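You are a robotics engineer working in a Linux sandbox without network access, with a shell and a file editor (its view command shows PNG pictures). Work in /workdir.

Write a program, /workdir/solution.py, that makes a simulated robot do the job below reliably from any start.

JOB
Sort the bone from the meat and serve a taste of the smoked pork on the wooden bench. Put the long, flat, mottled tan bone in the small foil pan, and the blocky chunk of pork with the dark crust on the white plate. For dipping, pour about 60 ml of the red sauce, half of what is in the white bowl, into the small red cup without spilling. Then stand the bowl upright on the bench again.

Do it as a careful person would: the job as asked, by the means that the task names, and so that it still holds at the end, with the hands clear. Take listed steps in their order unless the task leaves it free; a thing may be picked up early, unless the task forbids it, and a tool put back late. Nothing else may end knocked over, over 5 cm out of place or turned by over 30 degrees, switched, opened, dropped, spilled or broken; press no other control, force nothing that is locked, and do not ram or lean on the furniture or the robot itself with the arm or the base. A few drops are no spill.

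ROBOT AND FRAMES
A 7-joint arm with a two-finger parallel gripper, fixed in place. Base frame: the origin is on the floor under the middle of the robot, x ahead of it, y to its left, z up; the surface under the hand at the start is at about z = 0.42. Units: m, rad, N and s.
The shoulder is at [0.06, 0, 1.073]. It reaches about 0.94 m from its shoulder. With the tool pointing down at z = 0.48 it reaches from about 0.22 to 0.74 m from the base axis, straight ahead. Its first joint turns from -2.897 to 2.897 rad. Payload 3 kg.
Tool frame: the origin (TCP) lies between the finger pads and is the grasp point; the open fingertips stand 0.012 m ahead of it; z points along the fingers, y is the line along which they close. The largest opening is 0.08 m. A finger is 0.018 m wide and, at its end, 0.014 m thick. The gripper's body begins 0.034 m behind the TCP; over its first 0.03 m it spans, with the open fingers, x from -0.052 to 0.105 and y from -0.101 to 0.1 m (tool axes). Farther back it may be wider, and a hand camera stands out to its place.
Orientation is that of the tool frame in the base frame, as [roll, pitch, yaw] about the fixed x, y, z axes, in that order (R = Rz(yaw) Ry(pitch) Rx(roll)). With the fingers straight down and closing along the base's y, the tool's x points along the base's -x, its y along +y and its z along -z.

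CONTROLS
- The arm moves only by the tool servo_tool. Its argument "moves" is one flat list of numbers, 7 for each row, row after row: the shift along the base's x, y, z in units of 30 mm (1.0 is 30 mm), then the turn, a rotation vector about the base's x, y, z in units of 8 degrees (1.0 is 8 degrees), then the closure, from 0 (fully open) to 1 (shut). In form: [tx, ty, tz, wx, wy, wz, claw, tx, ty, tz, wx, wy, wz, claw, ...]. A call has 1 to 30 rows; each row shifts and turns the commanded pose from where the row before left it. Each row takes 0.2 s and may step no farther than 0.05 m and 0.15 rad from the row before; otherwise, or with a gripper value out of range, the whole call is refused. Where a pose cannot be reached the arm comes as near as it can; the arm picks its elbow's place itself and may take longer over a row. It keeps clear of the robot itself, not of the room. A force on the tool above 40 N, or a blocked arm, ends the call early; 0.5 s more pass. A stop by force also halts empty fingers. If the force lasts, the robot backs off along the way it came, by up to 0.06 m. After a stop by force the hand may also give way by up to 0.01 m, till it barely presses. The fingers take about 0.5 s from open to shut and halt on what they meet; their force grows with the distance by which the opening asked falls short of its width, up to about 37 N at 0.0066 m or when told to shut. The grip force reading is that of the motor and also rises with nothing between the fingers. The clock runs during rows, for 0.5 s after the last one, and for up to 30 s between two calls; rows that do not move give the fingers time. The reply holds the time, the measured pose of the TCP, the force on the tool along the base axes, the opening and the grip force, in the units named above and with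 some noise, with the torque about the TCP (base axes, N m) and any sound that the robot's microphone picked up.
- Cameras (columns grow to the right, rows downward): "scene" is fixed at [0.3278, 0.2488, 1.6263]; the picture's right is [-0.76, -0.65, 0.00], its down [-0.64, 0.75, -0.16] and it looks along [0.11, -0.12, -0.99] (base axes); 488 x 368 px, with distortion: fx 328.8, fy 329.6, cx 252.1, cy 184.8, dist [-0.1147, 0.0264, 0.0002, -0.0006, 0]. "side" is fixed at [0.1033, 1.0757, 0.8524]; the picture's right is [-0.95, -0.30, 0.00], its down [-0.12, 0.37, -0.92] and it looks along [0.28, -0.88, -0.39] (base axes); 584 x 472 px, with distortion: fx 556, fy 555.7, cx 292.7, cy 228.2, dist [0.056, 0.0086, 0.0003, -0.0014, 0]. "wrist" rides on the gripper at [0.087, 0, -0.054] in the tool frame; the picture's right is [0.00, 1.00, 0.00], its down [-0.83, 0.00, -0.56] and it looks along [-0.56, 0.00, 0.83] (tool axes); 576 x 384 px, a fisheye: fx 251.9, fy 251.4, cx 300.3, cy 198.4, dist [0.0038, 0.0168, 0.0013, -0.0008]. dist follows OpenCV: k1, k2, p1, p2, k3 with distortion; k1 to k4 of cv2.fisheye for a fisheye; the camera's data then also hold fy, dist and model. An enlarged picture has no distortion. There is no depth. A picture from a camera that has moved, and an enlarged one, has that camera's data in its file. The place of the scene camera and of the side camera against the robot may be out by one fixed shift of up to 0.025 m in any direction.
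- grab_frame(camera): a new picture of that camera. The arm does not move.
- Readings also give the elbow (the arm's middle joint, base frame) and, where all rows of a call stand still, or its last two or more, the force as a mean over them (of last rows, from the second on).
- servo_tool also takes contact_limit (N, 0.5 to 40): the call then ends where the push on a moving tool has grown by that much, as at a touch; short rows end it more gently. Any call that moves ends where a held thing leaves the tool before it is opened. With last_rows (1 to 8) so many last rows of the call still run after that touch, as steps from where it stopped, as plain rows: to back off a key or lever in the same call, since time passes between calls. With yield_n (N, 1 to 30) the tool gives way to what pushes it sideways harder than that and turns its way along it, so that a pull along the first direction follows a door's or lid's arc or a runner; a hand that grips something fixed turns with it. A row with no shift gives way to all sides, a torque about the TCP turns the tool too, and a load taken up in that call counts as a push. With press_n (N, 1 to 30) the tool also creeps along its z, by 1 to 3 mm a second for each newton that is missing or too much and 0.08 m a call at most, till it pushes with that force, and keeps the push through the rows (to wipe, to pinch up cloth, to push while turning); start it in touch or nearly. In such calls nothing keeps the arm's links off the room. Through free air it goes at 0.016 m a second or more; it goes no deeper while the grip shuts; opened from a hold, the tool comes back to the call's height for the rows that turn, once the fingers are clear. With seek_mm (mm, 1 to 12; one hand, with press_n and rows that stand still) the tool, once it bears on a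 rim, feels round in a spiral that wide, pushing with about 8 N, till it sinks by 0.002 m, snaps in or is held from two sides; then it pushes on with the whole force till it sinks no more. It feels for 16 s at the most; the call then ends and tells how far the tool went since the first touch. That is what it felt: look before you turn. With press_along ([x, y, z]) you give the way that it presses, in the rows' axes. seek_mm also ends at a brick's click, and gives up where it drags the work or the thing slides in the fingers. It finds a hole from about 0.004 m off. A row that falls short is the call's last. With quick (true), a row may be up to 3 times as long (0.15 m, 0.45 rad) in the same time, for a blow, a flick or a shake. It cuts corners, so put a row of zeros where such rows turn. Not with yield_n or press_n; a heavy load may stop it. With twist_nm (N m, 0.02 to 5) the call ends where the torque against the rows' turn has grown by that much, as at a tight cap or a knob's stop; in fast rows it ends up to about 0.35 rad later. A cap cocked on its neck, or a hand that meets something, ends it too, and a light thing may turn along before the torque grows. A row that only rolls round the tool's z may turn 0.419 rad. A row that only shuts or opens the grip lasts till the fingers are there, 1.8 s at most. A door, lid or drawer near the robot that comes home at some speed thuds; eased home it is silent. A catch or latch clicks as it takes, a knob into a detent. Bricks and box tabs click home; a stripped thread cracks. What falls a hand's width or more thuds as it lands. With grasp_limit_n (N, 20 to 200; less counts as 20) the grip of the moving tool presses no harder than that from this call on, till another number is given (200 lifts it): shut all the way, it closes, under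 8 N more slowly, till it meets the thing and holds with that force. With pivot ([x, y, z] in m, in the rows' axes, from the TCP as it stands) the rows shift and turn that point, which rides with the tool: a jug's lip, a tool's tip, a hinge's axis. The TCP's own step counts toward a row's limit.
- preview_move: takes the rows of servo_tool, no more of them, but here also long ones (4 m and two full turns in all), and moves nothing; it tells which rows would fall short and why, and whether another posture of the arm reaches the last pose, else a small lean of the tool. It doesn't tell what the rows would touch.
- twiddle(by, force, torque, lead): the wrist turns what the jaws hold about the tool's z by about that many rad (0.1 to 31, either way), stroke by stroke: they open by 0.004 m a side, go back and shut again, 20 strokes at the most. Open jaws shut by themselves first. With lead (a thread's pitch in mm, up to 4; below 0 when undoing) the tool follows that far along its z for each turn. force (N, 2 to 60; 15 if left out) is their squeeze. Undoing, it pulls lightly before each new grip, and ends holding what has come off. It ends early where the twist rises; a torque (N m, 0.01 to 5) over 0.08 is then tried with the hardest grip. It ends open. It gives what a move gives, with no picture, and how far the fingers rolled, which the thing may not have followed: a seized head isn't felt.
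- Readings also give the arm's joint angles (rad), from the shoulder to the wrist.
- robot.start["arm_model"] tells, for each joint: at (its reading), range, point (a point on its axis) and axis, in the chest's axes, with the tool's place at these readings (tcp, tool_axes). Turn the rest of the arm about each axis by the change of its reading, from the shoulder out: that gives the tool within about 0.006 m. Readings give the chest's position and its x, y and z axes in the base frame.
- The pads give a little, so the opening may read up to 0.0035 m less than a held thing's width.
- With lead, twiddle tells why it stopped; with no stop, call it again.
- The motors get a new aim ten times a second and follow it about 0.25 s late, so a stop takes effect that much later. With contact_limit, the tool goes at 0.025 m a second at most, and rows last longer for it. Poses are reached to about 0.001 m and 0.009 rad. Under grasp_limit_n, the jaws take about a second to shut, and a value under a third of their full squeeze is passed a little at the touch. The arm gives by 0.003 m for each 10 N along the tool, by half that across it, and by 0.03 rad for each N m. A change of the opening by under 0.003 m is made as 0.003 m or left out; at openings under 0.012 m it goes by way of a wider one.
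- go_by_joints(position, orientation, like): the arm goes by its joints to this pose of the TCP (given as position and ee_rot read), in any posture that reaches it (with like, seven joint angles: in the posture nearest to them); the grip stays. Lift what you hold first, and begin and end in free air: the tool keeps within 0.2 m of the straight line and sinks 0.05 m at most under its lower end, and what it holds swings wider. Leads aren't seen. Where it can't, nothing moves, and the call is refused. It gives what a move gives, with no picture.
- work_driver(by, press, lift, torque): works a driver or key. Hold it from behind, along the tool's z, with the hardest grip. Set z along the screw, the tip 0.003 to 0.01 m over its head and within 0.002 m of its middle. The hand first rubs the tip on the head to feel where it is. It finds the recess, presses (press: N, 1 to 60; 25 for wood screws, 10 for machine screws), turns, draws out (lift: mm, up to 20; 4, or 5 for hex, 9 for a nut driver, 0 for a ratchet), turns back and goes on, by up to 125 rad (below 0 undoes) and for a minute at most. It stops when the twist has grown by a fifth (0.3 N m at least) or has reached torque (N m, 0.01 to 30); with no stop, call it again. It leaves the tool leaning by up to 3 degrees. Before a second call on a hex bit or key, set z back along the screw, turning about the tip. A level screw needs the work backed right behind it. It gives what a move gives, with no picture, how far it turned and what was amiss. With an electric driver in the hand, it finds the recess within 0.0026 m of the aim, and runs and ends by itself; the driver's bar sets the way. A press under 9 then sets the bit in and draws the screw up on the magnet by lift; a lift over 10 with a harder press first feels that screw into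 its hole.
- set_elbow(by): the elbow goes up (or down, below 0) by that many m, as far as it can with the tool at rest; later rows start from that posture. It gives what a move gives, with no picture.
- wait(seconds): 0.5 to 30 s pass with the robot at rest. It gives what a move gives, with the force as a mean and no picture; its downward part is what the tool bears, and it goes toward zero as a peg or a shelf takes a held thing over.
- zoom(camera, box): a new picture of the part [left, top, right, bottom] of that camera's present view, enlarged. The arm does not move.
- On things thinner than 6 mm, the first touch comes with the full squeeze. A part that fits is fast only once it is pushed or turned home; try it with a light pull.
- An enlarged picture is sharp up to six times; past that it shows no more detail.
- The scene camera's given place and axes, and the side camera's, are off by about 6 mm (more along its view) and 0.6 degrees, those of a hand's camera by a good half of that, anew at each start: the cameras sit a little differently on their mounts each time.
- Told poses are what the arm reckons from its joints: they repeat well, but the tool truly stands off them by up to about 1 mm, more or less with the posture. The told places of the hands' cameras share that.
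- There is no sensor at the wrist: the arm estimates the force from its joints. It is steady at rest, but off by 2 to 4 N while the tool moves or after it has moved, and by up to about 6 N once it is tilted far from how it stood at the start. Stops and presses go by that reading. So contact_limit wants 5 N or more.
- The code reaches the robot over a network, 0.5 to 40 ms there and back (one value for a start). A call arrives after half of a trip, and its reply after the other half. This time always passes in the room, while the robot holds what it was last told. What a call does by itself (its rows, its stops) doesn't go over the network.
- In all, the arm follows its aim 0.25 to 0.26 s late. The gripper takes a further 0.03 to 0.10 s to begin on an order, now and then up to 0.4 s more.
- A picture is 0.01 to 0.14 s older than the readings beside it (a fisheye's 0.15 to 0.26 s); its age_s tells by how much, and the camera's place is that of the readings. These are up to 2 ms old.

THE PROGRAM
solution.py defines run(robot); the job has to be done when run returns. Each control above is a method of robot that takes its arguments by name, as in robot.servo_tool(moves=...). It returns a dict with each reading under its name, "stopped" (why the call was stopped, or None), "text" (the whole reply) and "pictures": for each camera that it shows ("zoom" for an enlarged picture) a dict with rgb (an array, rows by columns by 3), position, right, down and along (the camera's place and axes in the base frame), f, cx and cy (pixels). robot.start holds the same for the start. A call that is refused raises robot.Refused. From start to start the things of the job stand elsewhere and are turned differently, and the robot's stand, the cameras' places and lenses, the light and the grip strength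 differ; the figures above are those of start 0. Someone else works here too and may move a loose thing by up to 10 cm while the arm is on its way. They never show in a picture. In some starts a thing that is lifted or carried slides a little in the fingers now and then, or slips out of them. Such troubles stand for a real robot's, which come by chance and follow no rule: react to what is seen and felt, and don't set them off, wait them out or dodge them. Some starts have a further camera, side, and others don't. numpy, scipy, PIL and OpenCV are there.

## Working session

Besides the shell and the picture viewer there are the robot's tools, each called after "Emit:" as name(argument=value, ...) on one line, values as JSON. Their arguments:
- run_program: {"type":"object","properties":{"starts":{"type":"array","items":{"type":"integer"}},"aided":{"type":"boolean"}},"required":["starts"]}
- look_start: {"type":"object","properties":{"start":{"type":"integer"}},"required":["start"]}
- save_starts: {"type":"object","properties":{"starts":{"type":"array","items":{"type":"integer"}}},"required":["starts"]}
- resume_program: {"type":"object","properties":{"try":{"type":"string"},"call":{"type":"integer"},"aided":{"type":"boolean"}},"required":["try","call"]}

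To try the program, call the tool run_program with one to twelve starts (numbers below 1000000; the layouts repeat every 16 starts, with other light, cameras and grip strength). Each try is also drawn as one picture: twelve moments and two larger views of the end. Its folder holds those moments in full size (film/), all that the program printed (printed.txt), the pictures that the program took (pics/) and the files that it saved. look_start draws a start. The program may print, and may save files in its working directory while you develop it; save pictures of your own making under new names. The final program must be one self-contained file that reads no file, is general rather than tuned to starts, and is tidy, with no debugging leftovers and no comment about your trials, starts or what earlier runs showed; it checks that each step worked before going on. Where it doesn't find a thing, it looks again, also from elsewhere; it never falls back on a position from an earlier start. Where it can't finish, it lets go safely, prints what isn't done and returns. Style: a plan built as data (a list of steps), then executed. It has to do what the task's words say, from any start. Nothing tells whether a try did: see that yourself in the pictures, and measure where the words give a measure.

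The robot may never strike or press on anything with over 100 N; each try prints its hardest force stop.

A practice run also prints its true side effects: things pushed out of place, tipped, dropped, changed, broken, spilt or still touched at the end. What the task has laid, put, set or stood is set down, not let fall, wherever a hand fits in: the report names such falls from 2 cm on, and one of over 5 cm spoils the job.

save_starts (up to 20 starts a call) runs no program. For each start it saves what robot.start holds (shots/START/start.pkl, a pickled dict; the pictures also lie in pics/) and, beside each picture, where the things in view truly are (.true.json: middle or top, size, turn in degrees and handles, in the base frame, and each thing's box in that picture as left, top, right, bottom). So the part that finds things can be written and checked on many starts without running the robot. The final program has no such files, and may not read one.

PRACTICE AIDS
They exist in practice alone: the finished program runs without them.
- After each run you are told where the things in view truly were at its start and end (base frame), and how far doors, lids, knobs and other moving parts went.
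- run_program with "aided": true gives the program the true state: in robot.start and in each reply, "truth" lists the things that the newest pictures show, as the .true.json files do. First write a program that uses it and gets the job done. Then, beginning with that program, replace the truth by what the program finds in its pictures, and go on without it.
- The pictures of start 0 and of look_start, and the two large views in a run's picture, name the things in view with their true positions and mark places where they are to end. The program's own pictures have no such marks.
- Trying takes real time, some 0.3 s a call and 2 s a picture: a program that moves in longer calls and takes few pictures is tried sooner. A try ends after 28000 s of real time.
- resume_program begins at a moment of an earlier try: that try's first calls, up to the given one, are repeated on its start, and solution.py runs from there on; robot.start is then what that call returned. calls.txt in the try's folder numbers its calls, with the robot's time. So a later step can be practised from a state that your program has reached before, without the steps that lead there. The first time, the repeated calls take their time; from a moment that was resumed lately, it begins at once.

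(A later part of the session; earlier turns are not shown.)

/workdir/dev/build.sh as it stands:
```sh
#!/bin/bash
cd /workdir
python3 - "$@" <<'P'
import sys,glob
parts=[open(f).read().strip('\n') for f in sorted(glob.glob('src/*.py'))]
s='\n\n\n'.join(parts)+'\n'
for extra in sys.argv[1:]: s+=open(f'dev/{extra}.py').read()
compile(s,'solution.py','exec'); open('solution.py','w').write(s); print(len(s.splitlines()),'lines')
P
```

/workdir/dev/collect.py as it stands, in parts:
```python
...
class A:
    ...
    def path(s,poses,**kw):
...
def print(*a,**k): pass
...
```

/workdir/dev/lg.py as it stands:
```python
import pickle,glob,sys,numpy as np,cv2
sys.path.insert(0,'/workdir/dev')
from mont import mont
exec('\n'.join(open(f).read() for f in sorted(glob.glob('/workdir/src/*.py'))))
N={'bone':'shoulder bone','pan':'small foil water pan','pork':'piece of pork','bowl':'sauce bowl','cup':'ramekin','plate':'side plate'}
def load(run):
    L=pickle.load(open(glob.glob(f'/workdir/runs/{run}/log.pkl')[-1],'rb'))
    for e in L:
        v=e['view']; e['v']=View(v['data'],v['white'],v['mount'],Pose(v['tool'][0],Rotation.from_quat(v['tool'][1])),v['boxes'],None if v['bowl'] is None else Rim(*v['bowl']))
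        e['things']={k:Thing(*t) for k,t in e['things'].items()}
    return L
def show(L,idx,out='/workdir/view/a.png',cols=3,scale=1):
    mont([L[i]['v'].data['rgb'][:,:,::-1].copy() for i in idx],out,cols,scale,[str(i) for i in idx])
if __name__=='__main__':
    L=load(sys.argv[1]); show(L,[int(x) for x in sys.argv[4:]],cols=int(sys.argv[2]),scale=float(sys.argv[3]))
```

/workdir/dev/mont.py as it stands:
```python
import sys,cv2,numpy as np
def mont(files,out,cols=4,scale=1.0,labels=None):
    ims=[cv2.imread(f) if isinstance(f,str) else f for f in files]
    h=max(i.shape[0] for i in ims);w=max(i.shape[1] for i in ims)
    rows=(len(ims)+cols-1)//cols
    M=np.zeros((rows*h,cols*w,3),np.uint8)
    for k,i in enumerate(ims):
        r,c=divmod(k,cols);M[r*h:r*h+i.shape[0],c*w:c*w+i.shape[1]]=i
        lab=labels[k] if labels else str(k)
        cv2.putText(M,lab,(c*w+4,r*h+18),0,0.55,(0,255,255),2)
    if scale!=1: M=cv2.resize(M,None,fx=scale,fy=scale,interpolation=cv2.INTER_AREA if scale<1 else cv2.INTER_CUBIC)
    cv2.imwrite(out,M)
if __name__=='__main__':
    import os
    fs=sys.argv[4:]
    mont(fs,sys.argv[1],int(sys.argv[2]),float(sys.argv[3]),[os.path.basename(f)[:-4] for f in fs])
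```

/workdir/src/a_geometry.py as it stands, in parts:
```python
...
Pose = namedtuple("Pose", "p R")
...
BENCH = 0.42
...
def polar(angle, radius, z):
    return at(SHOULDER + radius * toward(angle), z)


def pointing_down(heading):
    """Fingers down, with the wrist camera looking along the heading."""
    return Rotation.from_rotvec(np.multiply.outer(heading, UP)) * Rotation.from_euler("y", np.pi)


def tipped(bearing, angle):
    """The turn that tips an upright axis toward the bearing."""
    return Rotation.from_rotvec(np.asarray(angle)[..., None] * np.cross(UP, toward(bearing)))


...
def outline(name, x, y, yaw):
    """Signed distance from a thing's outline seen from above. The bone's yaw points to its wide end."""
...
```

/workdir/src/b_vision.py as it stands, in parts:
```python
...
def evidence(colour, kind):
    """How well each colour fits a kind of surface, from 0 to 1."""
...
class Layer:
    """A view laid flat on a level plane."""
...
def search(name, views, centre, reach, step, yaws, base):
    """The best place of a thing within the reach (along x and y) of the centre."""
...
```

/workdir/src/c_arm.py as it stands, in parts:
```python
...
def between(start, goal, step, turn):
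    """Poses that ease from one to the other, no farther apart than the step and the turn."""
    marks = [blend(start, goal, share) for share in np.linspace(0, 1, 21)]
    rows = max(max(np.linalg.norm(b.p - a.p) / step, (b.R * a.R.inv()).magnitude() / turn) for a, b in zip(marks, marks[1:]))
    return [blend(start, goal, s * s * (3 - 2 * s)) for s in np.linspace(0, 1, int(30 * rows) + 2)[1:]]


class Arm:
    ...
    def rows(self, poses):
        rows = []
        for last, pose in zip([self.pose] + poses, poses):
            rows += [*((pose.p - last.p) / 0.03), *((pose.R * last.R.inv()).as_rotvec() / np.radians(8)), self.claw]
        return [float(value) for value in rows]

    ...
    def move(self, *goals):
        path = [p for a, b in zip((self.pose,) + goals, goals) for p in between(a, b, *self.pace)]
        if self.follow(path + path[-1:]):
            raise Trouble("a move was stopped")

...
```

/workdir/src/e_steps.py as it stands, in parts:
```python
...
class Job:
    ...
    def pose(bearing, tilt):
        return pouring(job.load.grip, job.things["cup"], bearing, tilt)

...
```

View /workdir/runs/024_start71/film.png

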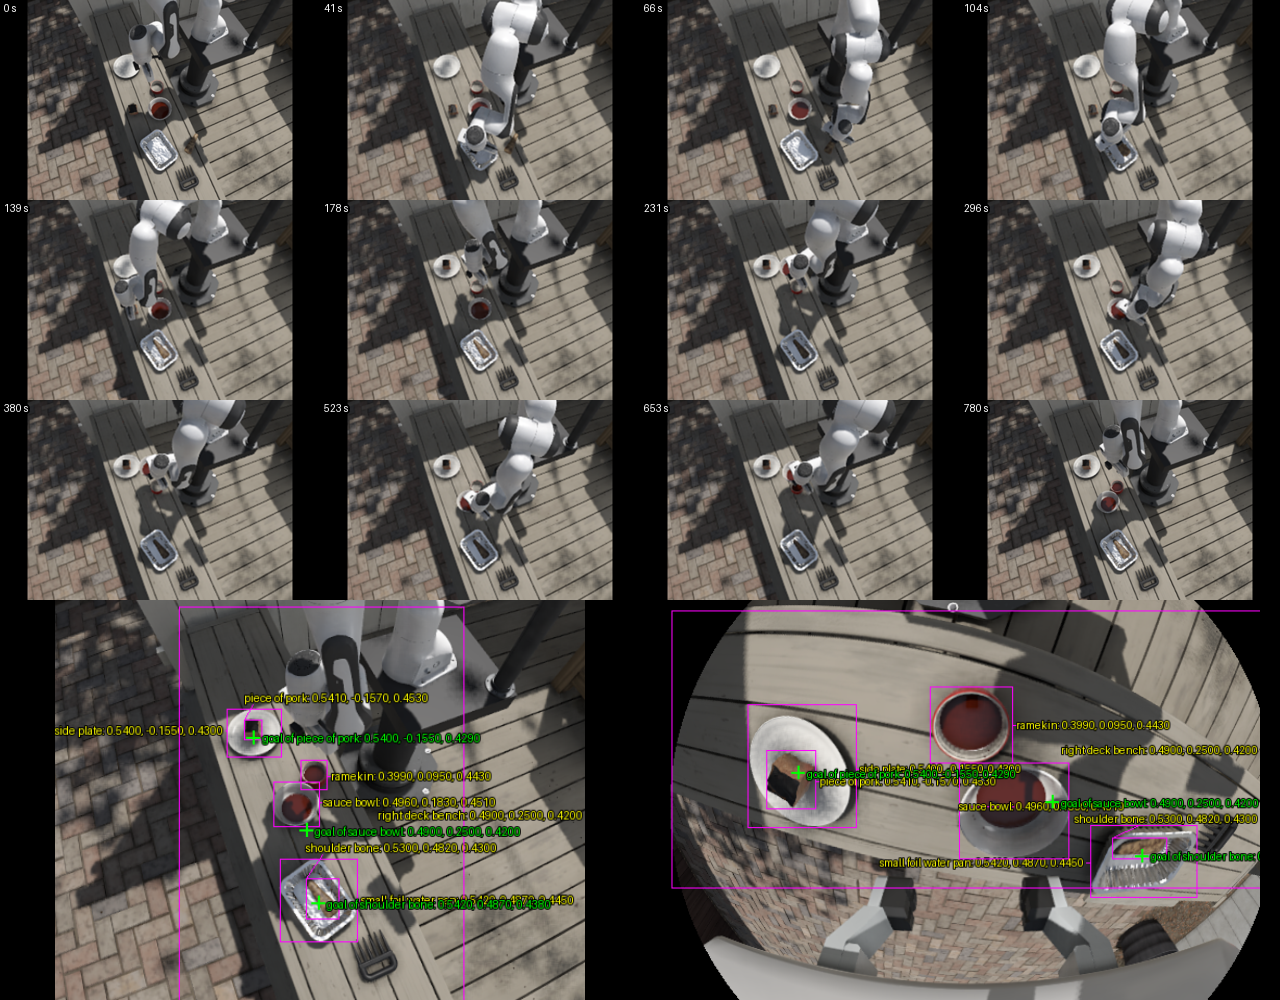

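```bash
cd /workdir && grep -n 'TROUBLE' -B7 -A4 runs/024_start71/log.txt | grep -v 'rim\[' | cut -c1-250; grep -n 'stopped' runs/024_start71/log.txt | cut -c1-260; ls runs/024_start71; tail -5 runs/024_start71/calls.txt
```

```text
34-  51.8 see[14] bone r0.03 [0.33  0.524] 38 s0.79 z0.515 err 8/+0
35-   #30 t54.4 n2 p[0.2983, 0.4981, 0.5146] e[3.134, 0.002, -2.484] F[0.8, 0.6, -0.6] gap0.066 0.0  []
36-   #31 t60.5 n28 p[0.2979, 0.4978, 0.4364] e[-3.138, 0.002, -2.477] F[1.8, -0.3, 0.5] gap0.066 0.0  []
37-  60.5 see[15] bone r0.1 [0.329 0.523] 38 s0.52 z0.436 err 9/+0
38-   #33 t63.5 n8 p[0.2971, 0.4989, 0.432] e[-3.138, 0.002, -2.477] F[0.6, 0.2, 1.0] gap0.066 0.0  []
39-   #34 t65.6 n7 p[0.2975, 0.4989, 0.4322] e[3.138, -0.002, -2.477] F[0.0, 0.3, -0.1] gap0.0271 38.1  []
40-   #35 t67.1 n6 p[0.2974, 0.4982, 0.514] e[3.138, -0.003, -2.477] F[0.9, 0.1, -1.3] gap0.0 29.3 stopped in row 6: the held thing left the tool; the commanded pose is now the measured one []
41:  67.1 TROUBLE a move was stopped
42-  68.1 == pick_up ('bone',)
43-   #37 t70.5 n9 p[0.2971, 0.4985, 0.6103] e[-3.141, 0.004, -2.017] F[0.6, -0.1, -0.3] gap0.0 29.9  []
44-  70.5 see[16] bone r0.12 [0.345 0.481] 44 s0.87 z0.610 err 5/+0
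45-   #39 t72.6 n4 p[0.3457, 0.4808, 0.6098] e[-3.14, -0.005, -2.105] F[-0.1, 0.6, -0.8] gap0.0 29.6  []
--
137-   #123 t239.2 n30 p[0.3848, 0.1241, 0.6006] e[-2.833, 0.009, -2.932] F[0.4, 0.1, -3.8] gap0.0039 38.0  []
138-   #124 t245.7 n30 p[0.3489, 0.1951, 0.5735] e[-2.833, 0.008, -2.696] F[1.1, 0.6, -3.6] gap0.0039 37.6  []
139-   #125 t250.0 n30 p[0.3253, 0.2262, 0.5616] e[-2.833, 0.014, -2.59] F[0.2, 0.9, -4.5] gap0.0039 38.0 stopped in row 18: the arm was blocked (arm near the robot's body); the commanded pose is now the measured one []
140: 250.0 TROUBLE a move was stopped
141-   #127 t252.0 n2 p[0.3253, 0.2263, 0.5616] e[-2.84, 0.016, -2.59] F[-0.1, -0.2, -4.2] gap0.0039 38.0  []
142-   #128 t258.5 n30 p[0.3665, 0.2673, 0.558] e[-2.838, 0.01, -2.572] F[0.3, 1.5, -4.4] gap0.0039 38.0  []
143-   #129 t265.0 n30 p[0.4102, 0.3134, 0.5532] e[-2.827, 0.01, -2.555] F[0.1, 0.7, -3.5] gap0.0039 38.2  []
144-   #130 t266.2 n3 p[0.4114, 0.3134, 0.5538] e[-2.836, 0.012, -2.555] F[0.6, -0.1, -4.1] gap0.0039 37.6  []
--
188-   #166 t346.4 n30 p[0.3789, 0.1254, 0.5961] e[-2.838, -0.012, -2.918] F[0.2, 0.8, -4.0] gap0.0039 37.7  []
189-   #167 t353.0 n30 p[0.3394, 0.1961, 0.5669] e[-2.826, -0.012, -2.679] F[0.0, 0.6, -3.6] gap0.0039 38.0  []
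190-   #168 t358.9 n30 p[0.3096, 0.2307, 0.5497] e[-2.831, -0.021, -2.555] F[1.3, 0.3, -3.2] gap0.0039 38.1 stopped in row 23: the arm was blocked (arm near the robot's body); the commanded pose is now the measured one []
191: 358.9 TROUBLE a move was stopped
192-   #170 t360.7 n2 p[0.3097, 0.231, 0.5497] e[-2.831, -0.021, -2.555] F[1.7, 0.0, -3.4] gap0.0039 38.0 stopped in row 2: the arm was blocked (arm near the robot's body); the commanded pose is now the measured one []
193- 360.7 == take_bowl ()
194-   #171 t367.2 n30 p[0.329, 0.2081, 0.5693] e[-2.833, -0.017, -2.641] F[0.0, 2.0, -4.6] gap0.0039 38.4  []
195-   #172 t373.9 n30 p[0.371, 0.1385, 0.5944] e[-2.826, -0.019, -2.876] F[-0.1, 0.8, -3.7] gap0.0039 37.6  []
--
210-   #187 t442.2 n30 p[0.4473, 0.2529, 0.6102] e[-2.834, -0.019, 2.903] F[0.2, 1.1, -3.3] gap0.0039 38.2  []
211-   #188 t445.3 n13 p[0.4472, 0.2532, 0.6098] e[-2.833, -0.016, 2.861] F[0.2, 0.0, -4.2] gap0.0039 38.2  []
212- 445.3 see[58] bowl r0.12 [0.43  0.125] 0 s0.39 z0.610 err 65
213-   #190 t452.0 n30 p[0.4388, 0.1996, 0.61] e[-2.831, -0.01, 2.76] F[0.5, 1.6, -3.0] gap0.0039 38.0  []
214-   #191 t458.5 n30 p[0.4313, 0.1278, 0.6099] e[-2.829, -0.014, 2.613] F[0.0, 0.9, -2.9] gap0.0039 38.1  []
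215-   #192 t460.4 n7 p[0.4294, 0.1252, 0.6096] e[-2.836, -0.023, 2.613] F[0.8, 0.8, -3.4] gap0.0039 38.2  []
216- 460.4 see[59] bowl r0.12 [0.378 0.093] 0 s0.03 LOW z0.610 err 29
217: 460.4 TROUBLE the bowl is not to be seen
218-   #195 t462.5 n2 p[0.4295, 0.1254, 0.6096] e[-2.826, -0.01, 2.613] F[1.4, 2.4, -4.0] gap0.0039 37.7  []
219-   #196 t469.0 n30 p[0.4351, 0.1484, 0.5967] e[-2.828, -0.01, 2.834] F[0.3, 0.5, -2.4] gap0.0039 38.4  []
220-   #197 t475.6 n30 p[0.4453, 0.1949, 0.5717] e[-2.827, -0.012, -2.995] F[0.0, 0.8, -3.7] gap0.0039 38.2  []
221-   #198 t482.1 n30 p[0.4543, 0.2334, 0.5483] e[-2.829, -0.014, -2.62] F[0.5, 0.3, -3.5] gap0.0039 38.1  []
40:   #35 t67.1 n6 p[0.2974, 0.4982, 0.514] e[3.138, -0.003, -2.477] F[0.9, 0.1, -1.3] gap0.0 29.3 stopped in row 6: the held thing left the tool; the commanded pose is now the measured one []
41:  67.1 TROUBLE a move was stopped
93:   #88 t163.9 n27 p[0.5385, -0.1559, 0.464] e[-3.138, 0.0, 2.826] F[0.5, -1.2, 1.5] gap0.0512 37.3 stopped in row 27: the force on the tool changed by as much as was asked; the commanded pose now lies on the r []
139:   #125 t250.0 n30 p[0.3253, 0.2262, 0.5616] e[-2.833, 0.014, -2.59] F[0.2, 0.9, -4.5] gap0.0039 38.0 stopped in row 18: the arm was blocked (arm near the robot's body); the commanded pose is now the measured one []
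140: 250.0 TROUBLE a move was stopped
150:   #134 t274.7 n30 p[0.4107, 0.314, 0.4726] e[-2.829, 0.009, -2.55] F[1.4, 2.2, -2.5] gap0.0039 37.2 stopped in row 30: the force on the tool changed by as much as was asked; the commanded pose now lies on the r []
190:   #168 t358.9 n30 p[0.3096, 0.2307, 0.5497] e[-2.831, -0.021, -2.555] F[1.3, 0.3, -3.2] gap0.0039 38.1 stopped in row 23: the arm was blocked (arm near the robot's body); the commanded pose is now the measured one []
191: 358.9 TROUBLE a move was stopped
192:   #170 t360.7 n2 p[0.3097, 0.231, 0.5497] e[-2.831, -0.021, -2.555] F[1.7, 0.0, -3.4] gap0.0039 38.0 stopped in row 2: the arm was blocked (arm near the robot's body); the commanded pose is now the measured one []
228:   #203 t494.4 n30 p[0.4557, 0.2408, 0.4649] e[-2.82, -0.014, -2.555] F[1.2, 0.6, -1.6] gap0.0039 37.7 stopped in row 30: the force on the tool changed by as much as was asked; the commanded pose now lies on the r []
384:   #300 t767.0 n30 p[0.4743, 0.2473, 0.4699] e[-2.831, -0.108, -2.763] F[0.5, 1.2, -2.6] gap0.0039 38.0 stopped in row 30: the force on the tool changed by as much as was asked; the commanded pose now lies on the r []
calls.txt
film
film.png
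log.pkl
log.txt
pics
printed.txt
solution.py
307 776.6 s zoom
308 778.7 s servo_tool
309 778.8 s grab_frame
310 778.9 s zoom
311 780.4 s servo_tool
```

```bash
cd /workdir && python3 dev/lg.py 024_start66 3 1 11 16 17 27 28 29
```

```text
(no output)
```

View /workdir/view/a.png

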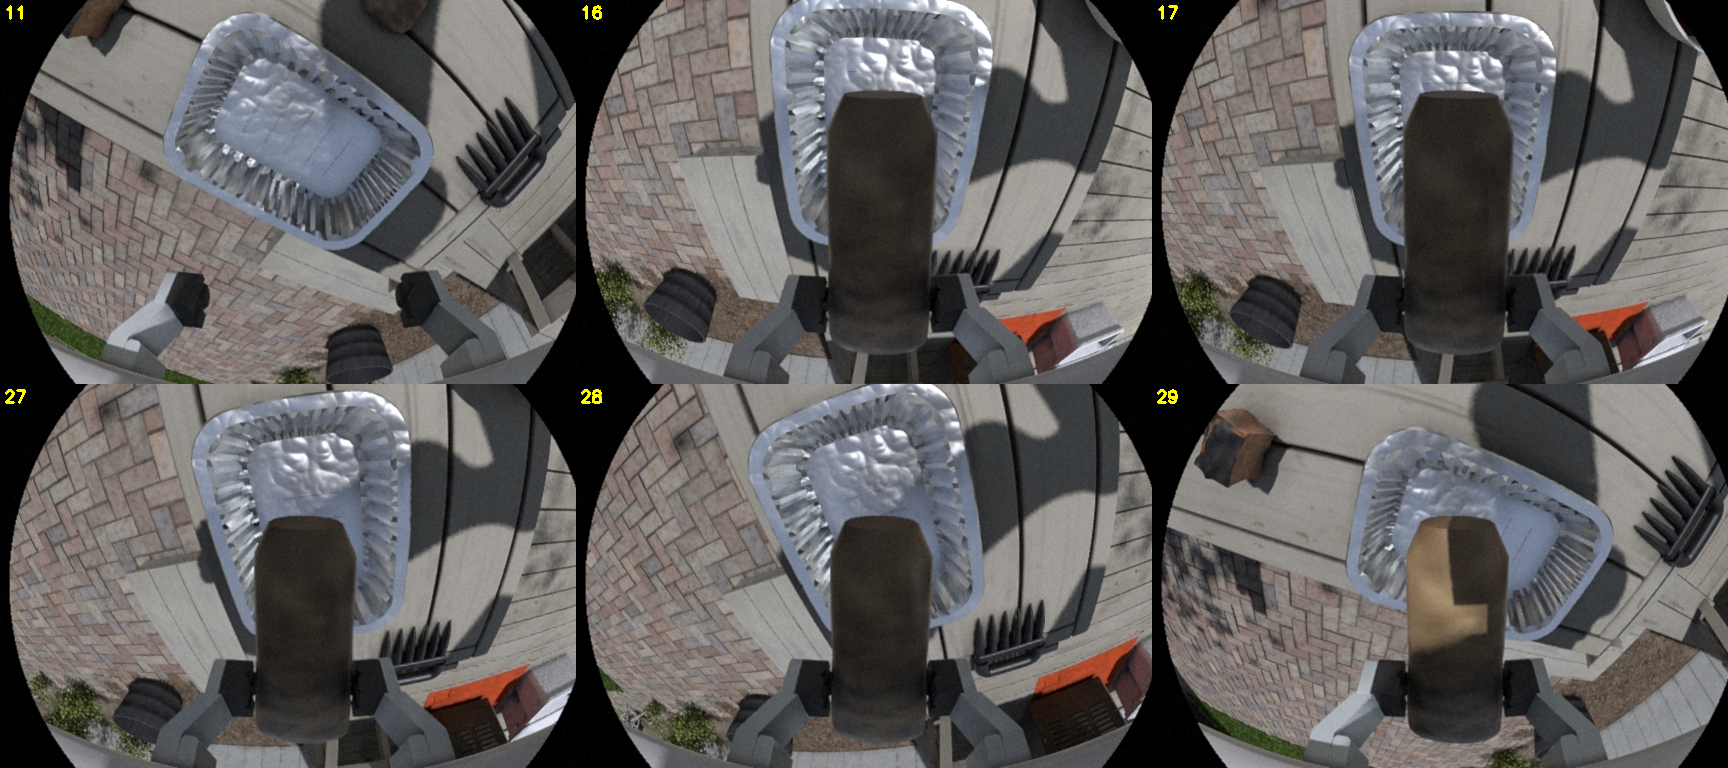

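```bash
cd /workdir && cat > /tmp/dbg.py <<'P'
import sys;sys.path.insert(0,'/workdir/dev')
from lg import *
ims=[]
for r,idx in (('024_start66',[16,17,28,29]),('023_start66',[18,20])):
  L=load(r)
  for i in idx:
    e=L[i]; v=e['v']; t=e['truth'][N['pan']]; xy=np.array(t['centre'][:2]); yaw=np.radians(t['yaw'])
    print(r,i,[round(search('pan',[v],xy,(.004,.004),st,[yaw],BENCH).score,2) for st in (.004,.002,.001)], search('pan',[v],xy,(.12,.12),.004,np.arange(30)*np.pi/30,BENCH)[1:], np.round(v.boxes[-1],3).tolist())
    g=np.arange(-.17,.17,.001); top=Layer(v,xy[0]+g,xy[1]+g,BENCH+.05)
    im=np.clip(np.exp(top.colour[...,2])*170,0,255); k=evidence(top.colour,'foil')
    im=np.stack([np.clip(im*.6+k*120,0,255),im*.6,im*.6+(1-top.seen)*100],-1).clip(0,255).astype(np.uint8)
    d=outline('pan',g[:,None],g[None,:],yaw); im[np.abs(d)<.0006]=(0,255,0); ims.append(im)
mont(ims,'/workdir/view/a.png',3,1.5,[str(i) for i in range(6)])
P
python3 /tmp/dbg.py
```

```text
024_start66 16 [0.0, 0.01, 0.02] (array([0.576, 0.315]), 0.0, 0.42, 0.20990258070044304) [[-0.056, -0.024, -0.005], [0.078, 0.024, 0.015]]
024_start66 17 [0.17, 0.2, 0.19] (array([0.572, 0.303]), 0.0, 0.42, 0.18890885726390413) [[-0.056, -0.024, -0.005], [0.078, 0.024, 0.015]]
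024_start66 28 [0.2, 0.25, 0.23] (array([0.588, 0.339]), 1.4660765716752369, 0.42, 0.3591405048123257) [[-0.065, -0.024, -0.005], [0.069, 0.024, 0.016]]
024_start66 29 [0.7, 0.71, 0.63] (array([0.58 , 0.331]), 1.5707963267948963, 0.42, 0.7002112284793172) [[-0.065, -0.024, -0.005], [0.069, 0.024, 0.016]]
023_start66 18 [0.68, 0.56, 0.32] (array([0.576, 0.303]), 1.5707963267948963, 0.42, 0.678979062765556) [[-0.055, -0.024, -0.004], [0.079, 0.024, 0.016]]
023_start66 20 [0.72, 0.57, 0.32] (array([0.576, 0.319]), 1.5707963267948963, 0.42, 0.725621196542306) [[-0.055, -0.024, -0.004], [0.079, 0.024, 0.016]]
```

View /workdir/view/a.png

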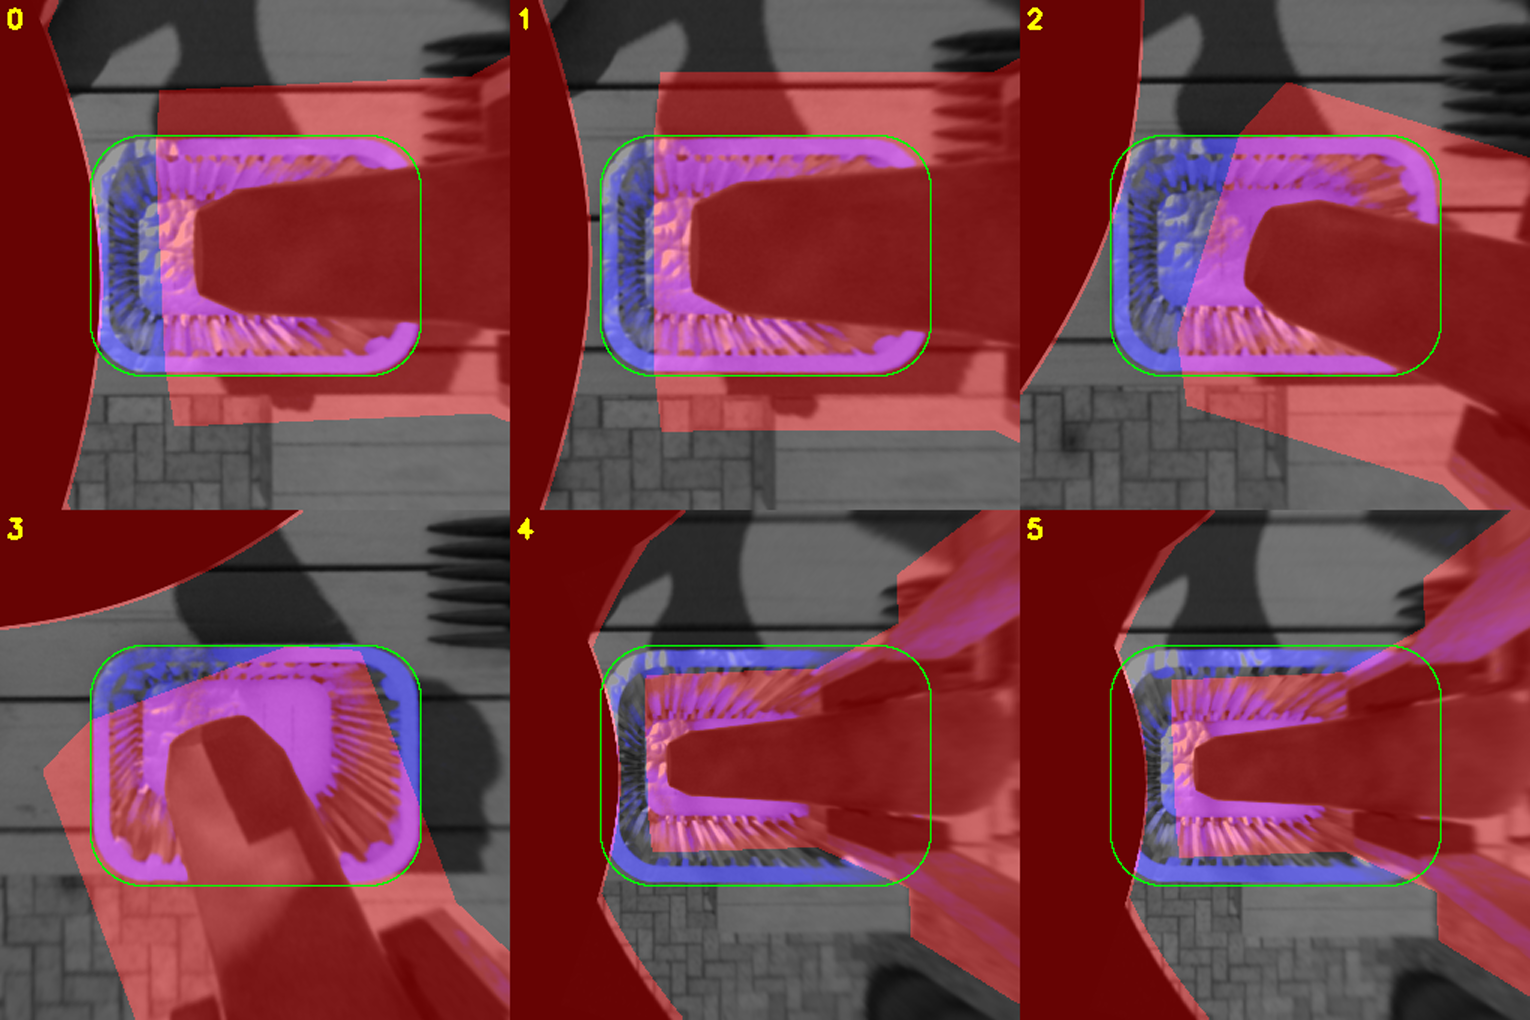

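```bash
cd /workdir && python3 - <<'P'
import sys;sys.path.insert(0,'/workdir/dev')
from lg import *
L=load('024_start71'); last=None
for i,e in enumerate(L):
    t=e['truth']['shoulder bone']; s=(t['centre'],t['yaw'],t['tilt'])
    if s!=last: print(i,e['t'],e['step'],s)
    last=s
print(L[15]['truth']['shoulder bone'])
show(L,[14,15,16,17,len(L)-1,22],cols=3)
P
ls runs/024_start71/film; sed -n 100,139p runs/024_start71/log.txt | grep -v 'rim\[' | cut -c1-150
```

```text
0 4.1 survey() ([0.336, 0.529, 0.426], 38.0, 4)
16 70.5 pick_up('bone',) ([0.348, 0.485, 0.426], 44.0, 175)
22 104.1 put_down('bone',) ([0.528, 0.481, 0.594], 107.0, 174)
24 107.7 put_down('bone',) ([0.53, 0.482, 0.508], 106.0, 174)
25 126.3 lies_in_dish('bone',) ([0.53, 0.482, 0.43], 107.0, 175)
{'name': 'shoulder bone', 'centre': [0.336, 0.529, 0.426], 'size': [0.136, 0.05, 0.014], 'yaw': 38.0, 'tilt': 4, 'foot_top_z': [0.414, 0.438]}
00_0s.png
01_41s.png
02_66s.png
03_104s.png
04_139s.png
05_178s.png
06_231s.png
07_296s.png
08_380s.png
09_523s.png
10_653s.png
11_780s.png
 174.3 see[34] plate r0.12 [ 0.539 -0.155] 0 s0.81 z0.610 err 1
 174.3 see[34] pork r0.12 [ 0.537 -0.158] 72 s0.51 z0.610 err 4/+0
 174.3 == take_bowl ()
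   #95 t178.0 n12 p[0.4018, 0.0952, 0.6097] e[-3.142, 0.0, -2.873] F[2.0, -0.7, -0.3] gap0.08 0.2  []
 178.0 see[35] cup r0.12 [0.399 0.095] 0 s0.89 z0.610 err 0
   #97 t180.2 n8 p[0.4406, 0.255, 0.6107] e[3.135, 0.0, -2.548] F[1.1, -0.2, 0.2] gap0.08 0.1  []
 180.2 see[36] bowl r0.12 [0.442 0.256] 0 s0.73 z0.611 err 1
   #99 t181.4 n3 p[0.4423, 0.2558, 0.6093] e[3.142, 0.005, -2.548] F[0.1, 0.2, 0.3] gap0.08 0.2  []
 181.4 see[37] bowl r0.12 [0.441 0.255] 0 s0.73 z0.609 err 1
 181.4 sauce bowl 113.42348352330083
   #102 t182.9 n2 p[0.4423, 0.2559, 0.6093] e[-3.136, -0.002, -2.548] F[0.8, -0.7, 0.9] gap0.04 0.0  []
   #104 t184.8 n6 p[0.3949, 0.3238, 0.5161] e[-2.901, 0.002, -2.55] F[0.7, 1.3, -0.1] gap0.04 0.0  []
 184.8 see[39] bowl r0.12 [0.443 0.254] 0 s0.68 z0.516 err 1
 184.8 see[40] bowl r0.03 [0.444 0.254] 0 s0.66 z0.516 err 2
   #107 t189.1 n18 p[0.4027, 0.3125, 0.4675] e[-2.901, 0.002, -2.55] F[0.7, -0.2, 0.7] gap0.04 0.0  []
 189.1 see[41] bowl r0.1 [0.443 0.253] 0 s0.33 z0.468 err 2
   #109 t190.7 n5 p[0.402, 0.3124, 0.4661] e[-2.897, -0.005, -2.559] F[0.6, 0.7, 0.2] gap0.04 0.0  []
   #110 t193.2 n7 p[0.403, 0.3129, 0.4675] e[-2.874, -0.005, -2.557] F[1.2, -0.8, 5.1] gap0.004 38.3  []
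   #111 t196.4 n13 p[0.4045, 0.3118, 0.4883] e[-2.92, 0.006, -2.555] F[0.3, 0.2, -4.9] gap0.0039 38.0  []
   #113 t203.7 n30 p[0.4038, 0.3168, 0.5467] e[-2.831, -0.031, -2.56] F[0.8, 0.0, -5.4] gap0.0039 38.0  []
   #114 t204.5 n1 p[0.4036, 0.3163, 0.5466] e[-2.827, -0.028, -2.555] F[0.7, 0.0, -3.9] gap0.0039 37.9  []
 204.5 == pour ()
   #115 t211.0 n30 p[0.4034, 0.2932, 0.5653] e[-2.824, -0.028, -2.607] F[0.8, 1.2, -4.7] gap0.0039 37.8  []
   #116 t217.5 n30 p[0.4015, 0.2171, 0.5822] e[-2.827, -0.026, -2.765] F[0.4, 1.0, -3.9] gap0.0039 37.9  []
   #117 t224.1 n30 p[0.3982, 0.1356, 0.6016] e[-2.831, -0.03, -2.934] F[1.6, 1.3, -4.1] gap0.0039 38.1  []
   #118 t230.6 n30 p[0.3998, 0.095, 0.6096] e[-2.826, -0.026, -3.028] F[0.1, 0.8, -4.4] gap0.0039 38.1  []
   #119 t231.5 n2 p[0.3993, 0.0952, 0.6101] e[-2.826, -0.026, -3.028] F[0.4, 0.9, -3.0] gap0.0039 38.3  []
 231.5 see[43] cup r0.12 [0.399 0.095] 0 s0.87 z0.610 err 0
   #123 t239.2 n30 p[0.3848, 0.1241, 0.6006] e[-2.833, 0.009, -2.932] F[0.4, 0.1, -3.8] gap0.0039 38.0  []
   #124 t245.7 n30 p[0.3489, 0.1951, 0.5735] e[-2.833, 0.008, -2.696] F[1.1, 0.6, -3.6] gap0.0039 37.6  []
   #125 t250.0 n30 p[0.3253, 0.2262, 0.5616] e[-2.833, 0.014, -2.59] F[0.2, 0.9, -4.5] gap0.0039 38.0 stopped in row 18: the arm was blocked (arm near
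```

View /workdir/view/a.png

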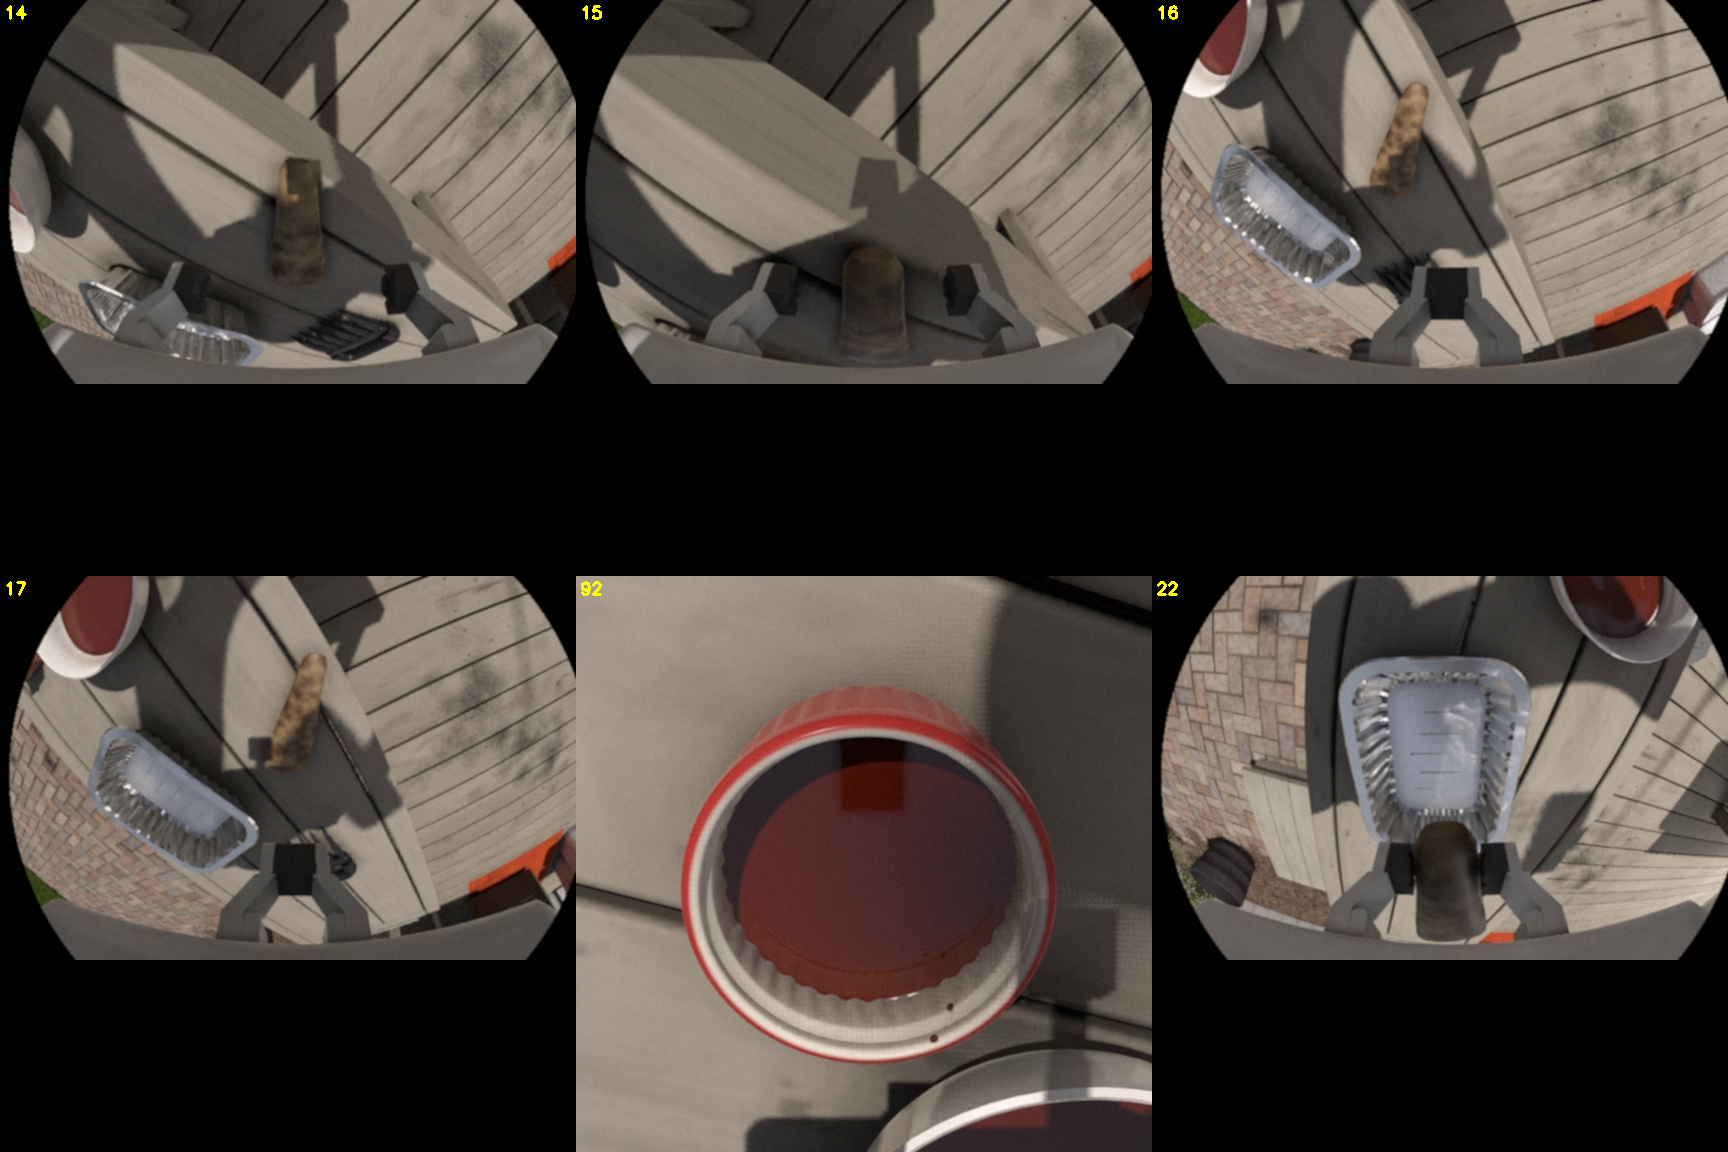

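```bash
cd /workdir && cat > dev/exp_j.py <<'P'


def run(robot):
    s=robot.start
    print({k:v for k,v in s.items() if k not in ('pictures','truth','text','arm_model')})
    print(s.get('arm_model'))
    for c in ('scene','side'):
        try: robot.grab_frame(camera=c)
        except robot.Refused as e: print(e)
P
dev/build.sh exp_j
```

```text
1266 lines
```

Emit:
resume_program(try="024_start71", call=125, aided=true)

```text
start 71: the program ran to its end; ended at 250 s after 2 calls; force stops 0; side effects: pork right bone tipped; sauce bowl is still touched; picture: runs/025_start71/film.png
truly, at the start (base frame, m): shoulder bone middle [0.336, 0.529, 0.426], turned 38.0 degrees; small foil water pan middle [0.542, 0.487, 0.445], turned -76.0 degrees; piece of pork middle [0.606, 0.186, 0.447], turned 171.0 degrees; side plate middle [0.54, -0.155, 0.43], turned 142.0 degrees; sauce bowl middle [0.442, 0.255, 0.451], turned -166.0 degrees; ramekin middle [0.399, 0.095, 0.443], turned -25.0 degrees; right deck bench top [0.49, 0.25, 0.42], turned -90.0 degrees
truly, at the end (base frame, m): shoulder bone middle [0.53, 0.482, 0.43], turned 107.0 degrees; small foil water pan middle [0.542, 0.487, 0.445], turned -76.0 degrees; piece of pork middle [0.541, -0.157, 0.453], turned 162.0 degrees; side plate middle [0.54, -0.155, 0.43], turned 142.0 degrees; sauce bowl middle [0.358, 0.166, 0.54], turned -174.0 degrees; ramekin middle [0.399, 0.095, 0.443], turned -25.0 degrees; right deck bench top [0.49, 0.25, 0.42], turned -90.0 degrees
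{'stopped': "stopped in row 18: the arm was blocked (arm near the robot's body); the commanded pose is now the measured one", 't': 250.0, 'position': [0.3254, 0.2261, 0.5617], 'ee_rot': [-2.833, 0.014, -2.59], 'force': [0.2, 0.9, -4.5], 'wrist_torque': [0.1, 0.09, 0.05], 'finger_gap': 0.0039, 'finger_force': 37.8, 'joint angles': [1.25, 1.098, -0.23, 2.4, 0.323, -0.195, 0.264], 'elbow': [0.1779, 0.296, 1.1461], "joints allow a turn about the tool's z of": [4.363, 0.0], 'chest position': [0.0, -0.0001, 1.0731], 'chest axes': [[1.0, 0.0, -0.0001], [0.0, 1.0, 0.0], [0.0001, 0.0, 1.0]], 'stops so far': 1, 'stopped in row 18': "the arm was blocked (arm near the robot's body); the commanded pose is now the measured one"}
{'at': [0.25168, 0.48817, 0.0, 2.60316, 0.00314, 0.05061, 0.24853], 'range': [[-2.86234, 2.86234], [-1.72788, 1.72788], [-2.86234, 2.86234], [0.10472, 3.03687], [-2.86234, 2.86234], [-0.57596, 3.12414], [-3.64774, 2.07694]], 'point': [[0.06, 0.0, 0.0], [0.06, 0.0, 0.0], [0.2035, 0.0369, 0.2791], [0.2741, 0.055, 0.2404], [0.3726, 0.0804, -0.139], [0.3726, 0.0804, -0.139], [0.4579, 0.102, -0.246]], 'axis': [[0.0, 0.0, 1.0], [-0.2491, 0.9685, 0.0], [0.4542, 0.1168, 0.8832], [-0.249, 0.9685, 0.0], [0.0487, 0.0125, -0.9987], [-0.246, 0.9693, 0.0001], [-0.0003, 0.0, -1.0]], 'slides': [False, False, False, False, False, False, False], 'tcp': [0.4578, 0.102, -0.346], 'tool_axes': [[-1.0, 0.0, 0.0003], [0.0, 1.0, 0.0], [-0.0003, 0.0, -1.0]]}
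```

```bash
cd /workdir && ls runs/025_start71 runs/025_start71/pics runs/025_start71/film; python3 - <<'P'
import sys,glob,cv2;sys.path.insert(0,'/workdir/dev')
from mont import mont
fs=sorted(glob.glob('runs/025_start71/pics/*scene*.png'))[-1:]+sorted(glob.glob('runs/025_start71/pics/*side*.png'))[-1:]+['start0/pics/000_side.png']
mont([cv2.imread(f) for f in fs],'view/a.png',3,1.2,fs)
P
```

```text
runs/025_start71:
calls.txt
film
film.png
pics
printed.txt
solution.py

runs/025_start71/film:
00_0s.png
01_33s.png
02_47s.png
03_66s.png
04_85s.png
05_96s.png
06_120s.png
07_139s.png
08_167s.png
09_204s.png
10_231s.png
11_250s.png

runs/025_start71/pics:
154_scene.json
154_scene.png
155_side.json
155_side.png
```

View /workdir/view/a.png

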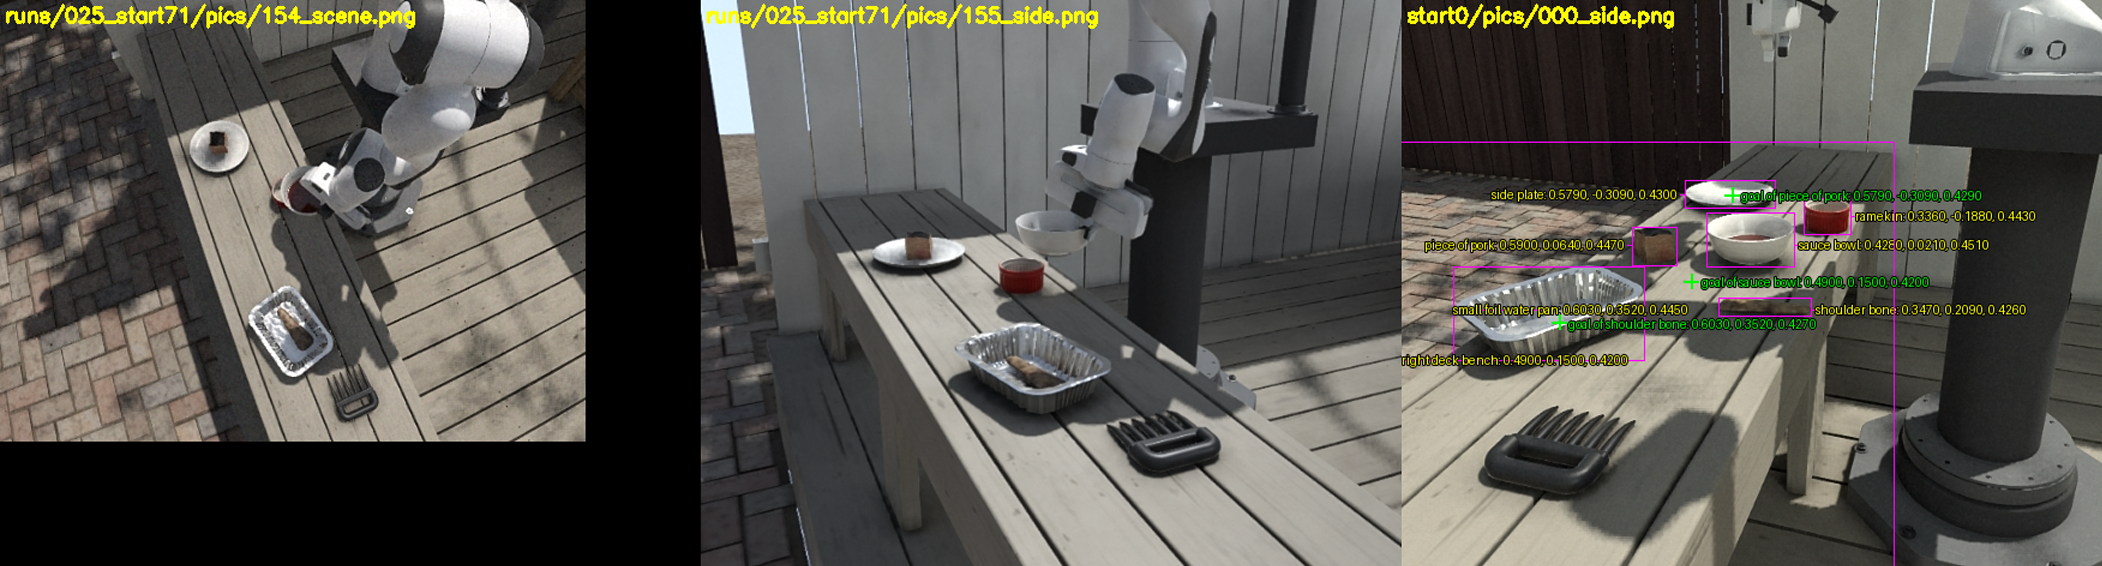

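```bash
cd /workdir && cat > dev/exp_j.py <<'P'


def run(robot):
    arm=Arm(robot); arm.claw=1.0
    print(robot.start['position'],robot.start['joint angles'])
    for goal in (Pose(np.array([0.3096, 0.2307, 0.5497]),Rotation.from_euler('xyz',[-2.831, -0.021, -2.555])),Pose(np.array([0.29, 0.21, 0.5497]),Rotation.from_euler('xyz',[-2.831, -0.021, -2.555])),Pose(np.array([0.26, 0.19, 0.5497]),Rotation.from_euler('xyz',[-2.831, -0.021, -2.555]))):
        for st in (0.45,0.05,0.012):
            path=between(arm.pose,goal,st,st*3)[:30]
            o=robot.preview_move(moves=arm.rows(path)); print(st,len(path),o['text'][-330:].replace('\n',' | '))
P
dev/build.sh exp_j; python3 - <<'P'
import sys,json,cv2,numpy as np
from PIL import Image
a=cv2.imread('/workdir/runs/025_start71/pics/154_scene.png'); b=cv2.imread('/workdir/start0/pics/000_side.png'); c=cv2.imread('/workdir/start0/pics/000_scene.png')
print(open('/workdir/start0/pics/000_side.json').read()); print(open('/workdir/runs/025_start71/pics/155_side.json').read())
P
```

```text
1266 lines
{"position": [0.1033, 1.0757, 0.8524], "right": [-0.9543, -0.2989, 0.0], "down": [-0.1166, 0.3722, -0.9208], "along": [0.2752, -0.8787, -0.3901], "f": 556.0, "cx": 292.7, "cy": 228.2, "fy": 555.7, "dist": [0.056, 0.0086, 0.0003, -0.0014, 0], "model": "radial", "age_s": 0.094}
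{"position": [0.939, 1.4489, 0.9592], "right": [-0.9138, 0.4061, 0.0], "down": [0.1365, 0.3071, -0.9418], "along": [-0.3825, -0.8607, -0.3361], "f": 640.9, "cx": 292.7, "cy": 228.2, "fy": 640.5, "dist": [0.056, 0.0086, 0.0003, -0.0014, 0], "model": "radial", "age_s": 0.088}
```

Emit:
resume_program(try="024_start71", call=122, aided=true)

```text
start 71: the program ran to its end; ended at 233 s after 9 calls; force stops 0; side effects: pork right bone tipped; sauce bowl is still touched; picture: runs/026_start71/film.png
truly, at the start (base frame, m): shoulder bone middle [0.336, 0.529, 0.426], turned 38.0 degrees; small foil water pan middle [0.542, 0.487, 0.445], turned -76.0 degrees; piece of pork middle [0.606, 0.186, 0.447], turned 171.0 degrees; side plate middle [0.54, -0.155, 0.43], turned 142.0 degrees; sauce bowl middle [0.442, 0.255, 0.451], turned -166.0 degrees; ramekin middle [0.399, 0.095, 0.443], turned -25.0 degrees; right deck bench top [0.49, 0.25, 0.42], turned -90.0 degrees
truly, at the end (base frame, m): shoulder bone middle [0.53, 0.482, 0.43], turned 107.0 degrees; small foil water pan middle [0.542, 0.487, 0.445], turned -76.0 degrees; piece of pork middle [0.541, -0.157, 0.453], turned 162.0 degrees; side plate middle [0.54, -0.155, 0.43], turned 142.0 degrees; sauce bowl middle [0.402, 0.026, 0.589], turned 161.0 degrees; ramekin middle [0.399, 0.095, 0.443], turned -25.0 degrees; right deck bench top [0.49, 0.25, 0.42], turned -90.0 degrees
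[0.3993, 0.0953, 0.6102] [0.862, 0.934, -0.288, 2.494, 0.309, -0.08, 0.241]
0.45 1 every row is in reach
0.05 6 every row is in reach
0.012 22 every row is in reach
0.45 1 every row is in reach
0.05 6 every row is in reach
0.012 22 every row is in reach
0.45 1 every row is in reach
0.05 6 every row is in reach
0.012 23 every row is in reach
```

```bash
cd /workdir && cat > dev/exp_body.py <<'P'


def run(robot):
    import pickle
    arm=Arm(robot); out=[]
    for az in (0,20,40,60,80,-20,-40,-60,-80):
        a=np.radians(az)
        for z,lean in ((0.55,0),(0.55,.31),(0.55,-.31),(0.62,0),(0.50,0)):
            if z<0.52 and abs(az)!=40 and az: continue
            R=tipped(a+np.pi/2,lean)*pointing_down(a)
            try:
                arm.move(Pose(polar(a,0.44,max(z,.55)),R))
                arm.move(Pose(polar(a,0.41,z),R))
                rec=None
                for r0 in (0.41,0.29):
                    path=[Pose(polar(a,r,z),R) for r in np.arange(r0-.004,r0-.1201,-.004)]
                    s=arm.state=robot.servo_tool(moves=arm.rows(path))
                    if s['stopped'] or np.linalg.norm(arm.pose.p-path[-1].p)>.008: break
                out.append((az,z,lean,{k:v for k,v in s.items() if k!='pictures'}))
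                arm.state=robot.servo_tool(moves=arm.rows(between(arm.pose,Pose(polar(a,0.44,max(z,.55)),R),.03,.1)))
            except Trouble as e: print(az,z,lean,e)
    pickle.dump((robot.start['arm_model'],out),open('body.pkl','wb'))
P
dev/build.sh exp_body
```

```text
1279 lines
```

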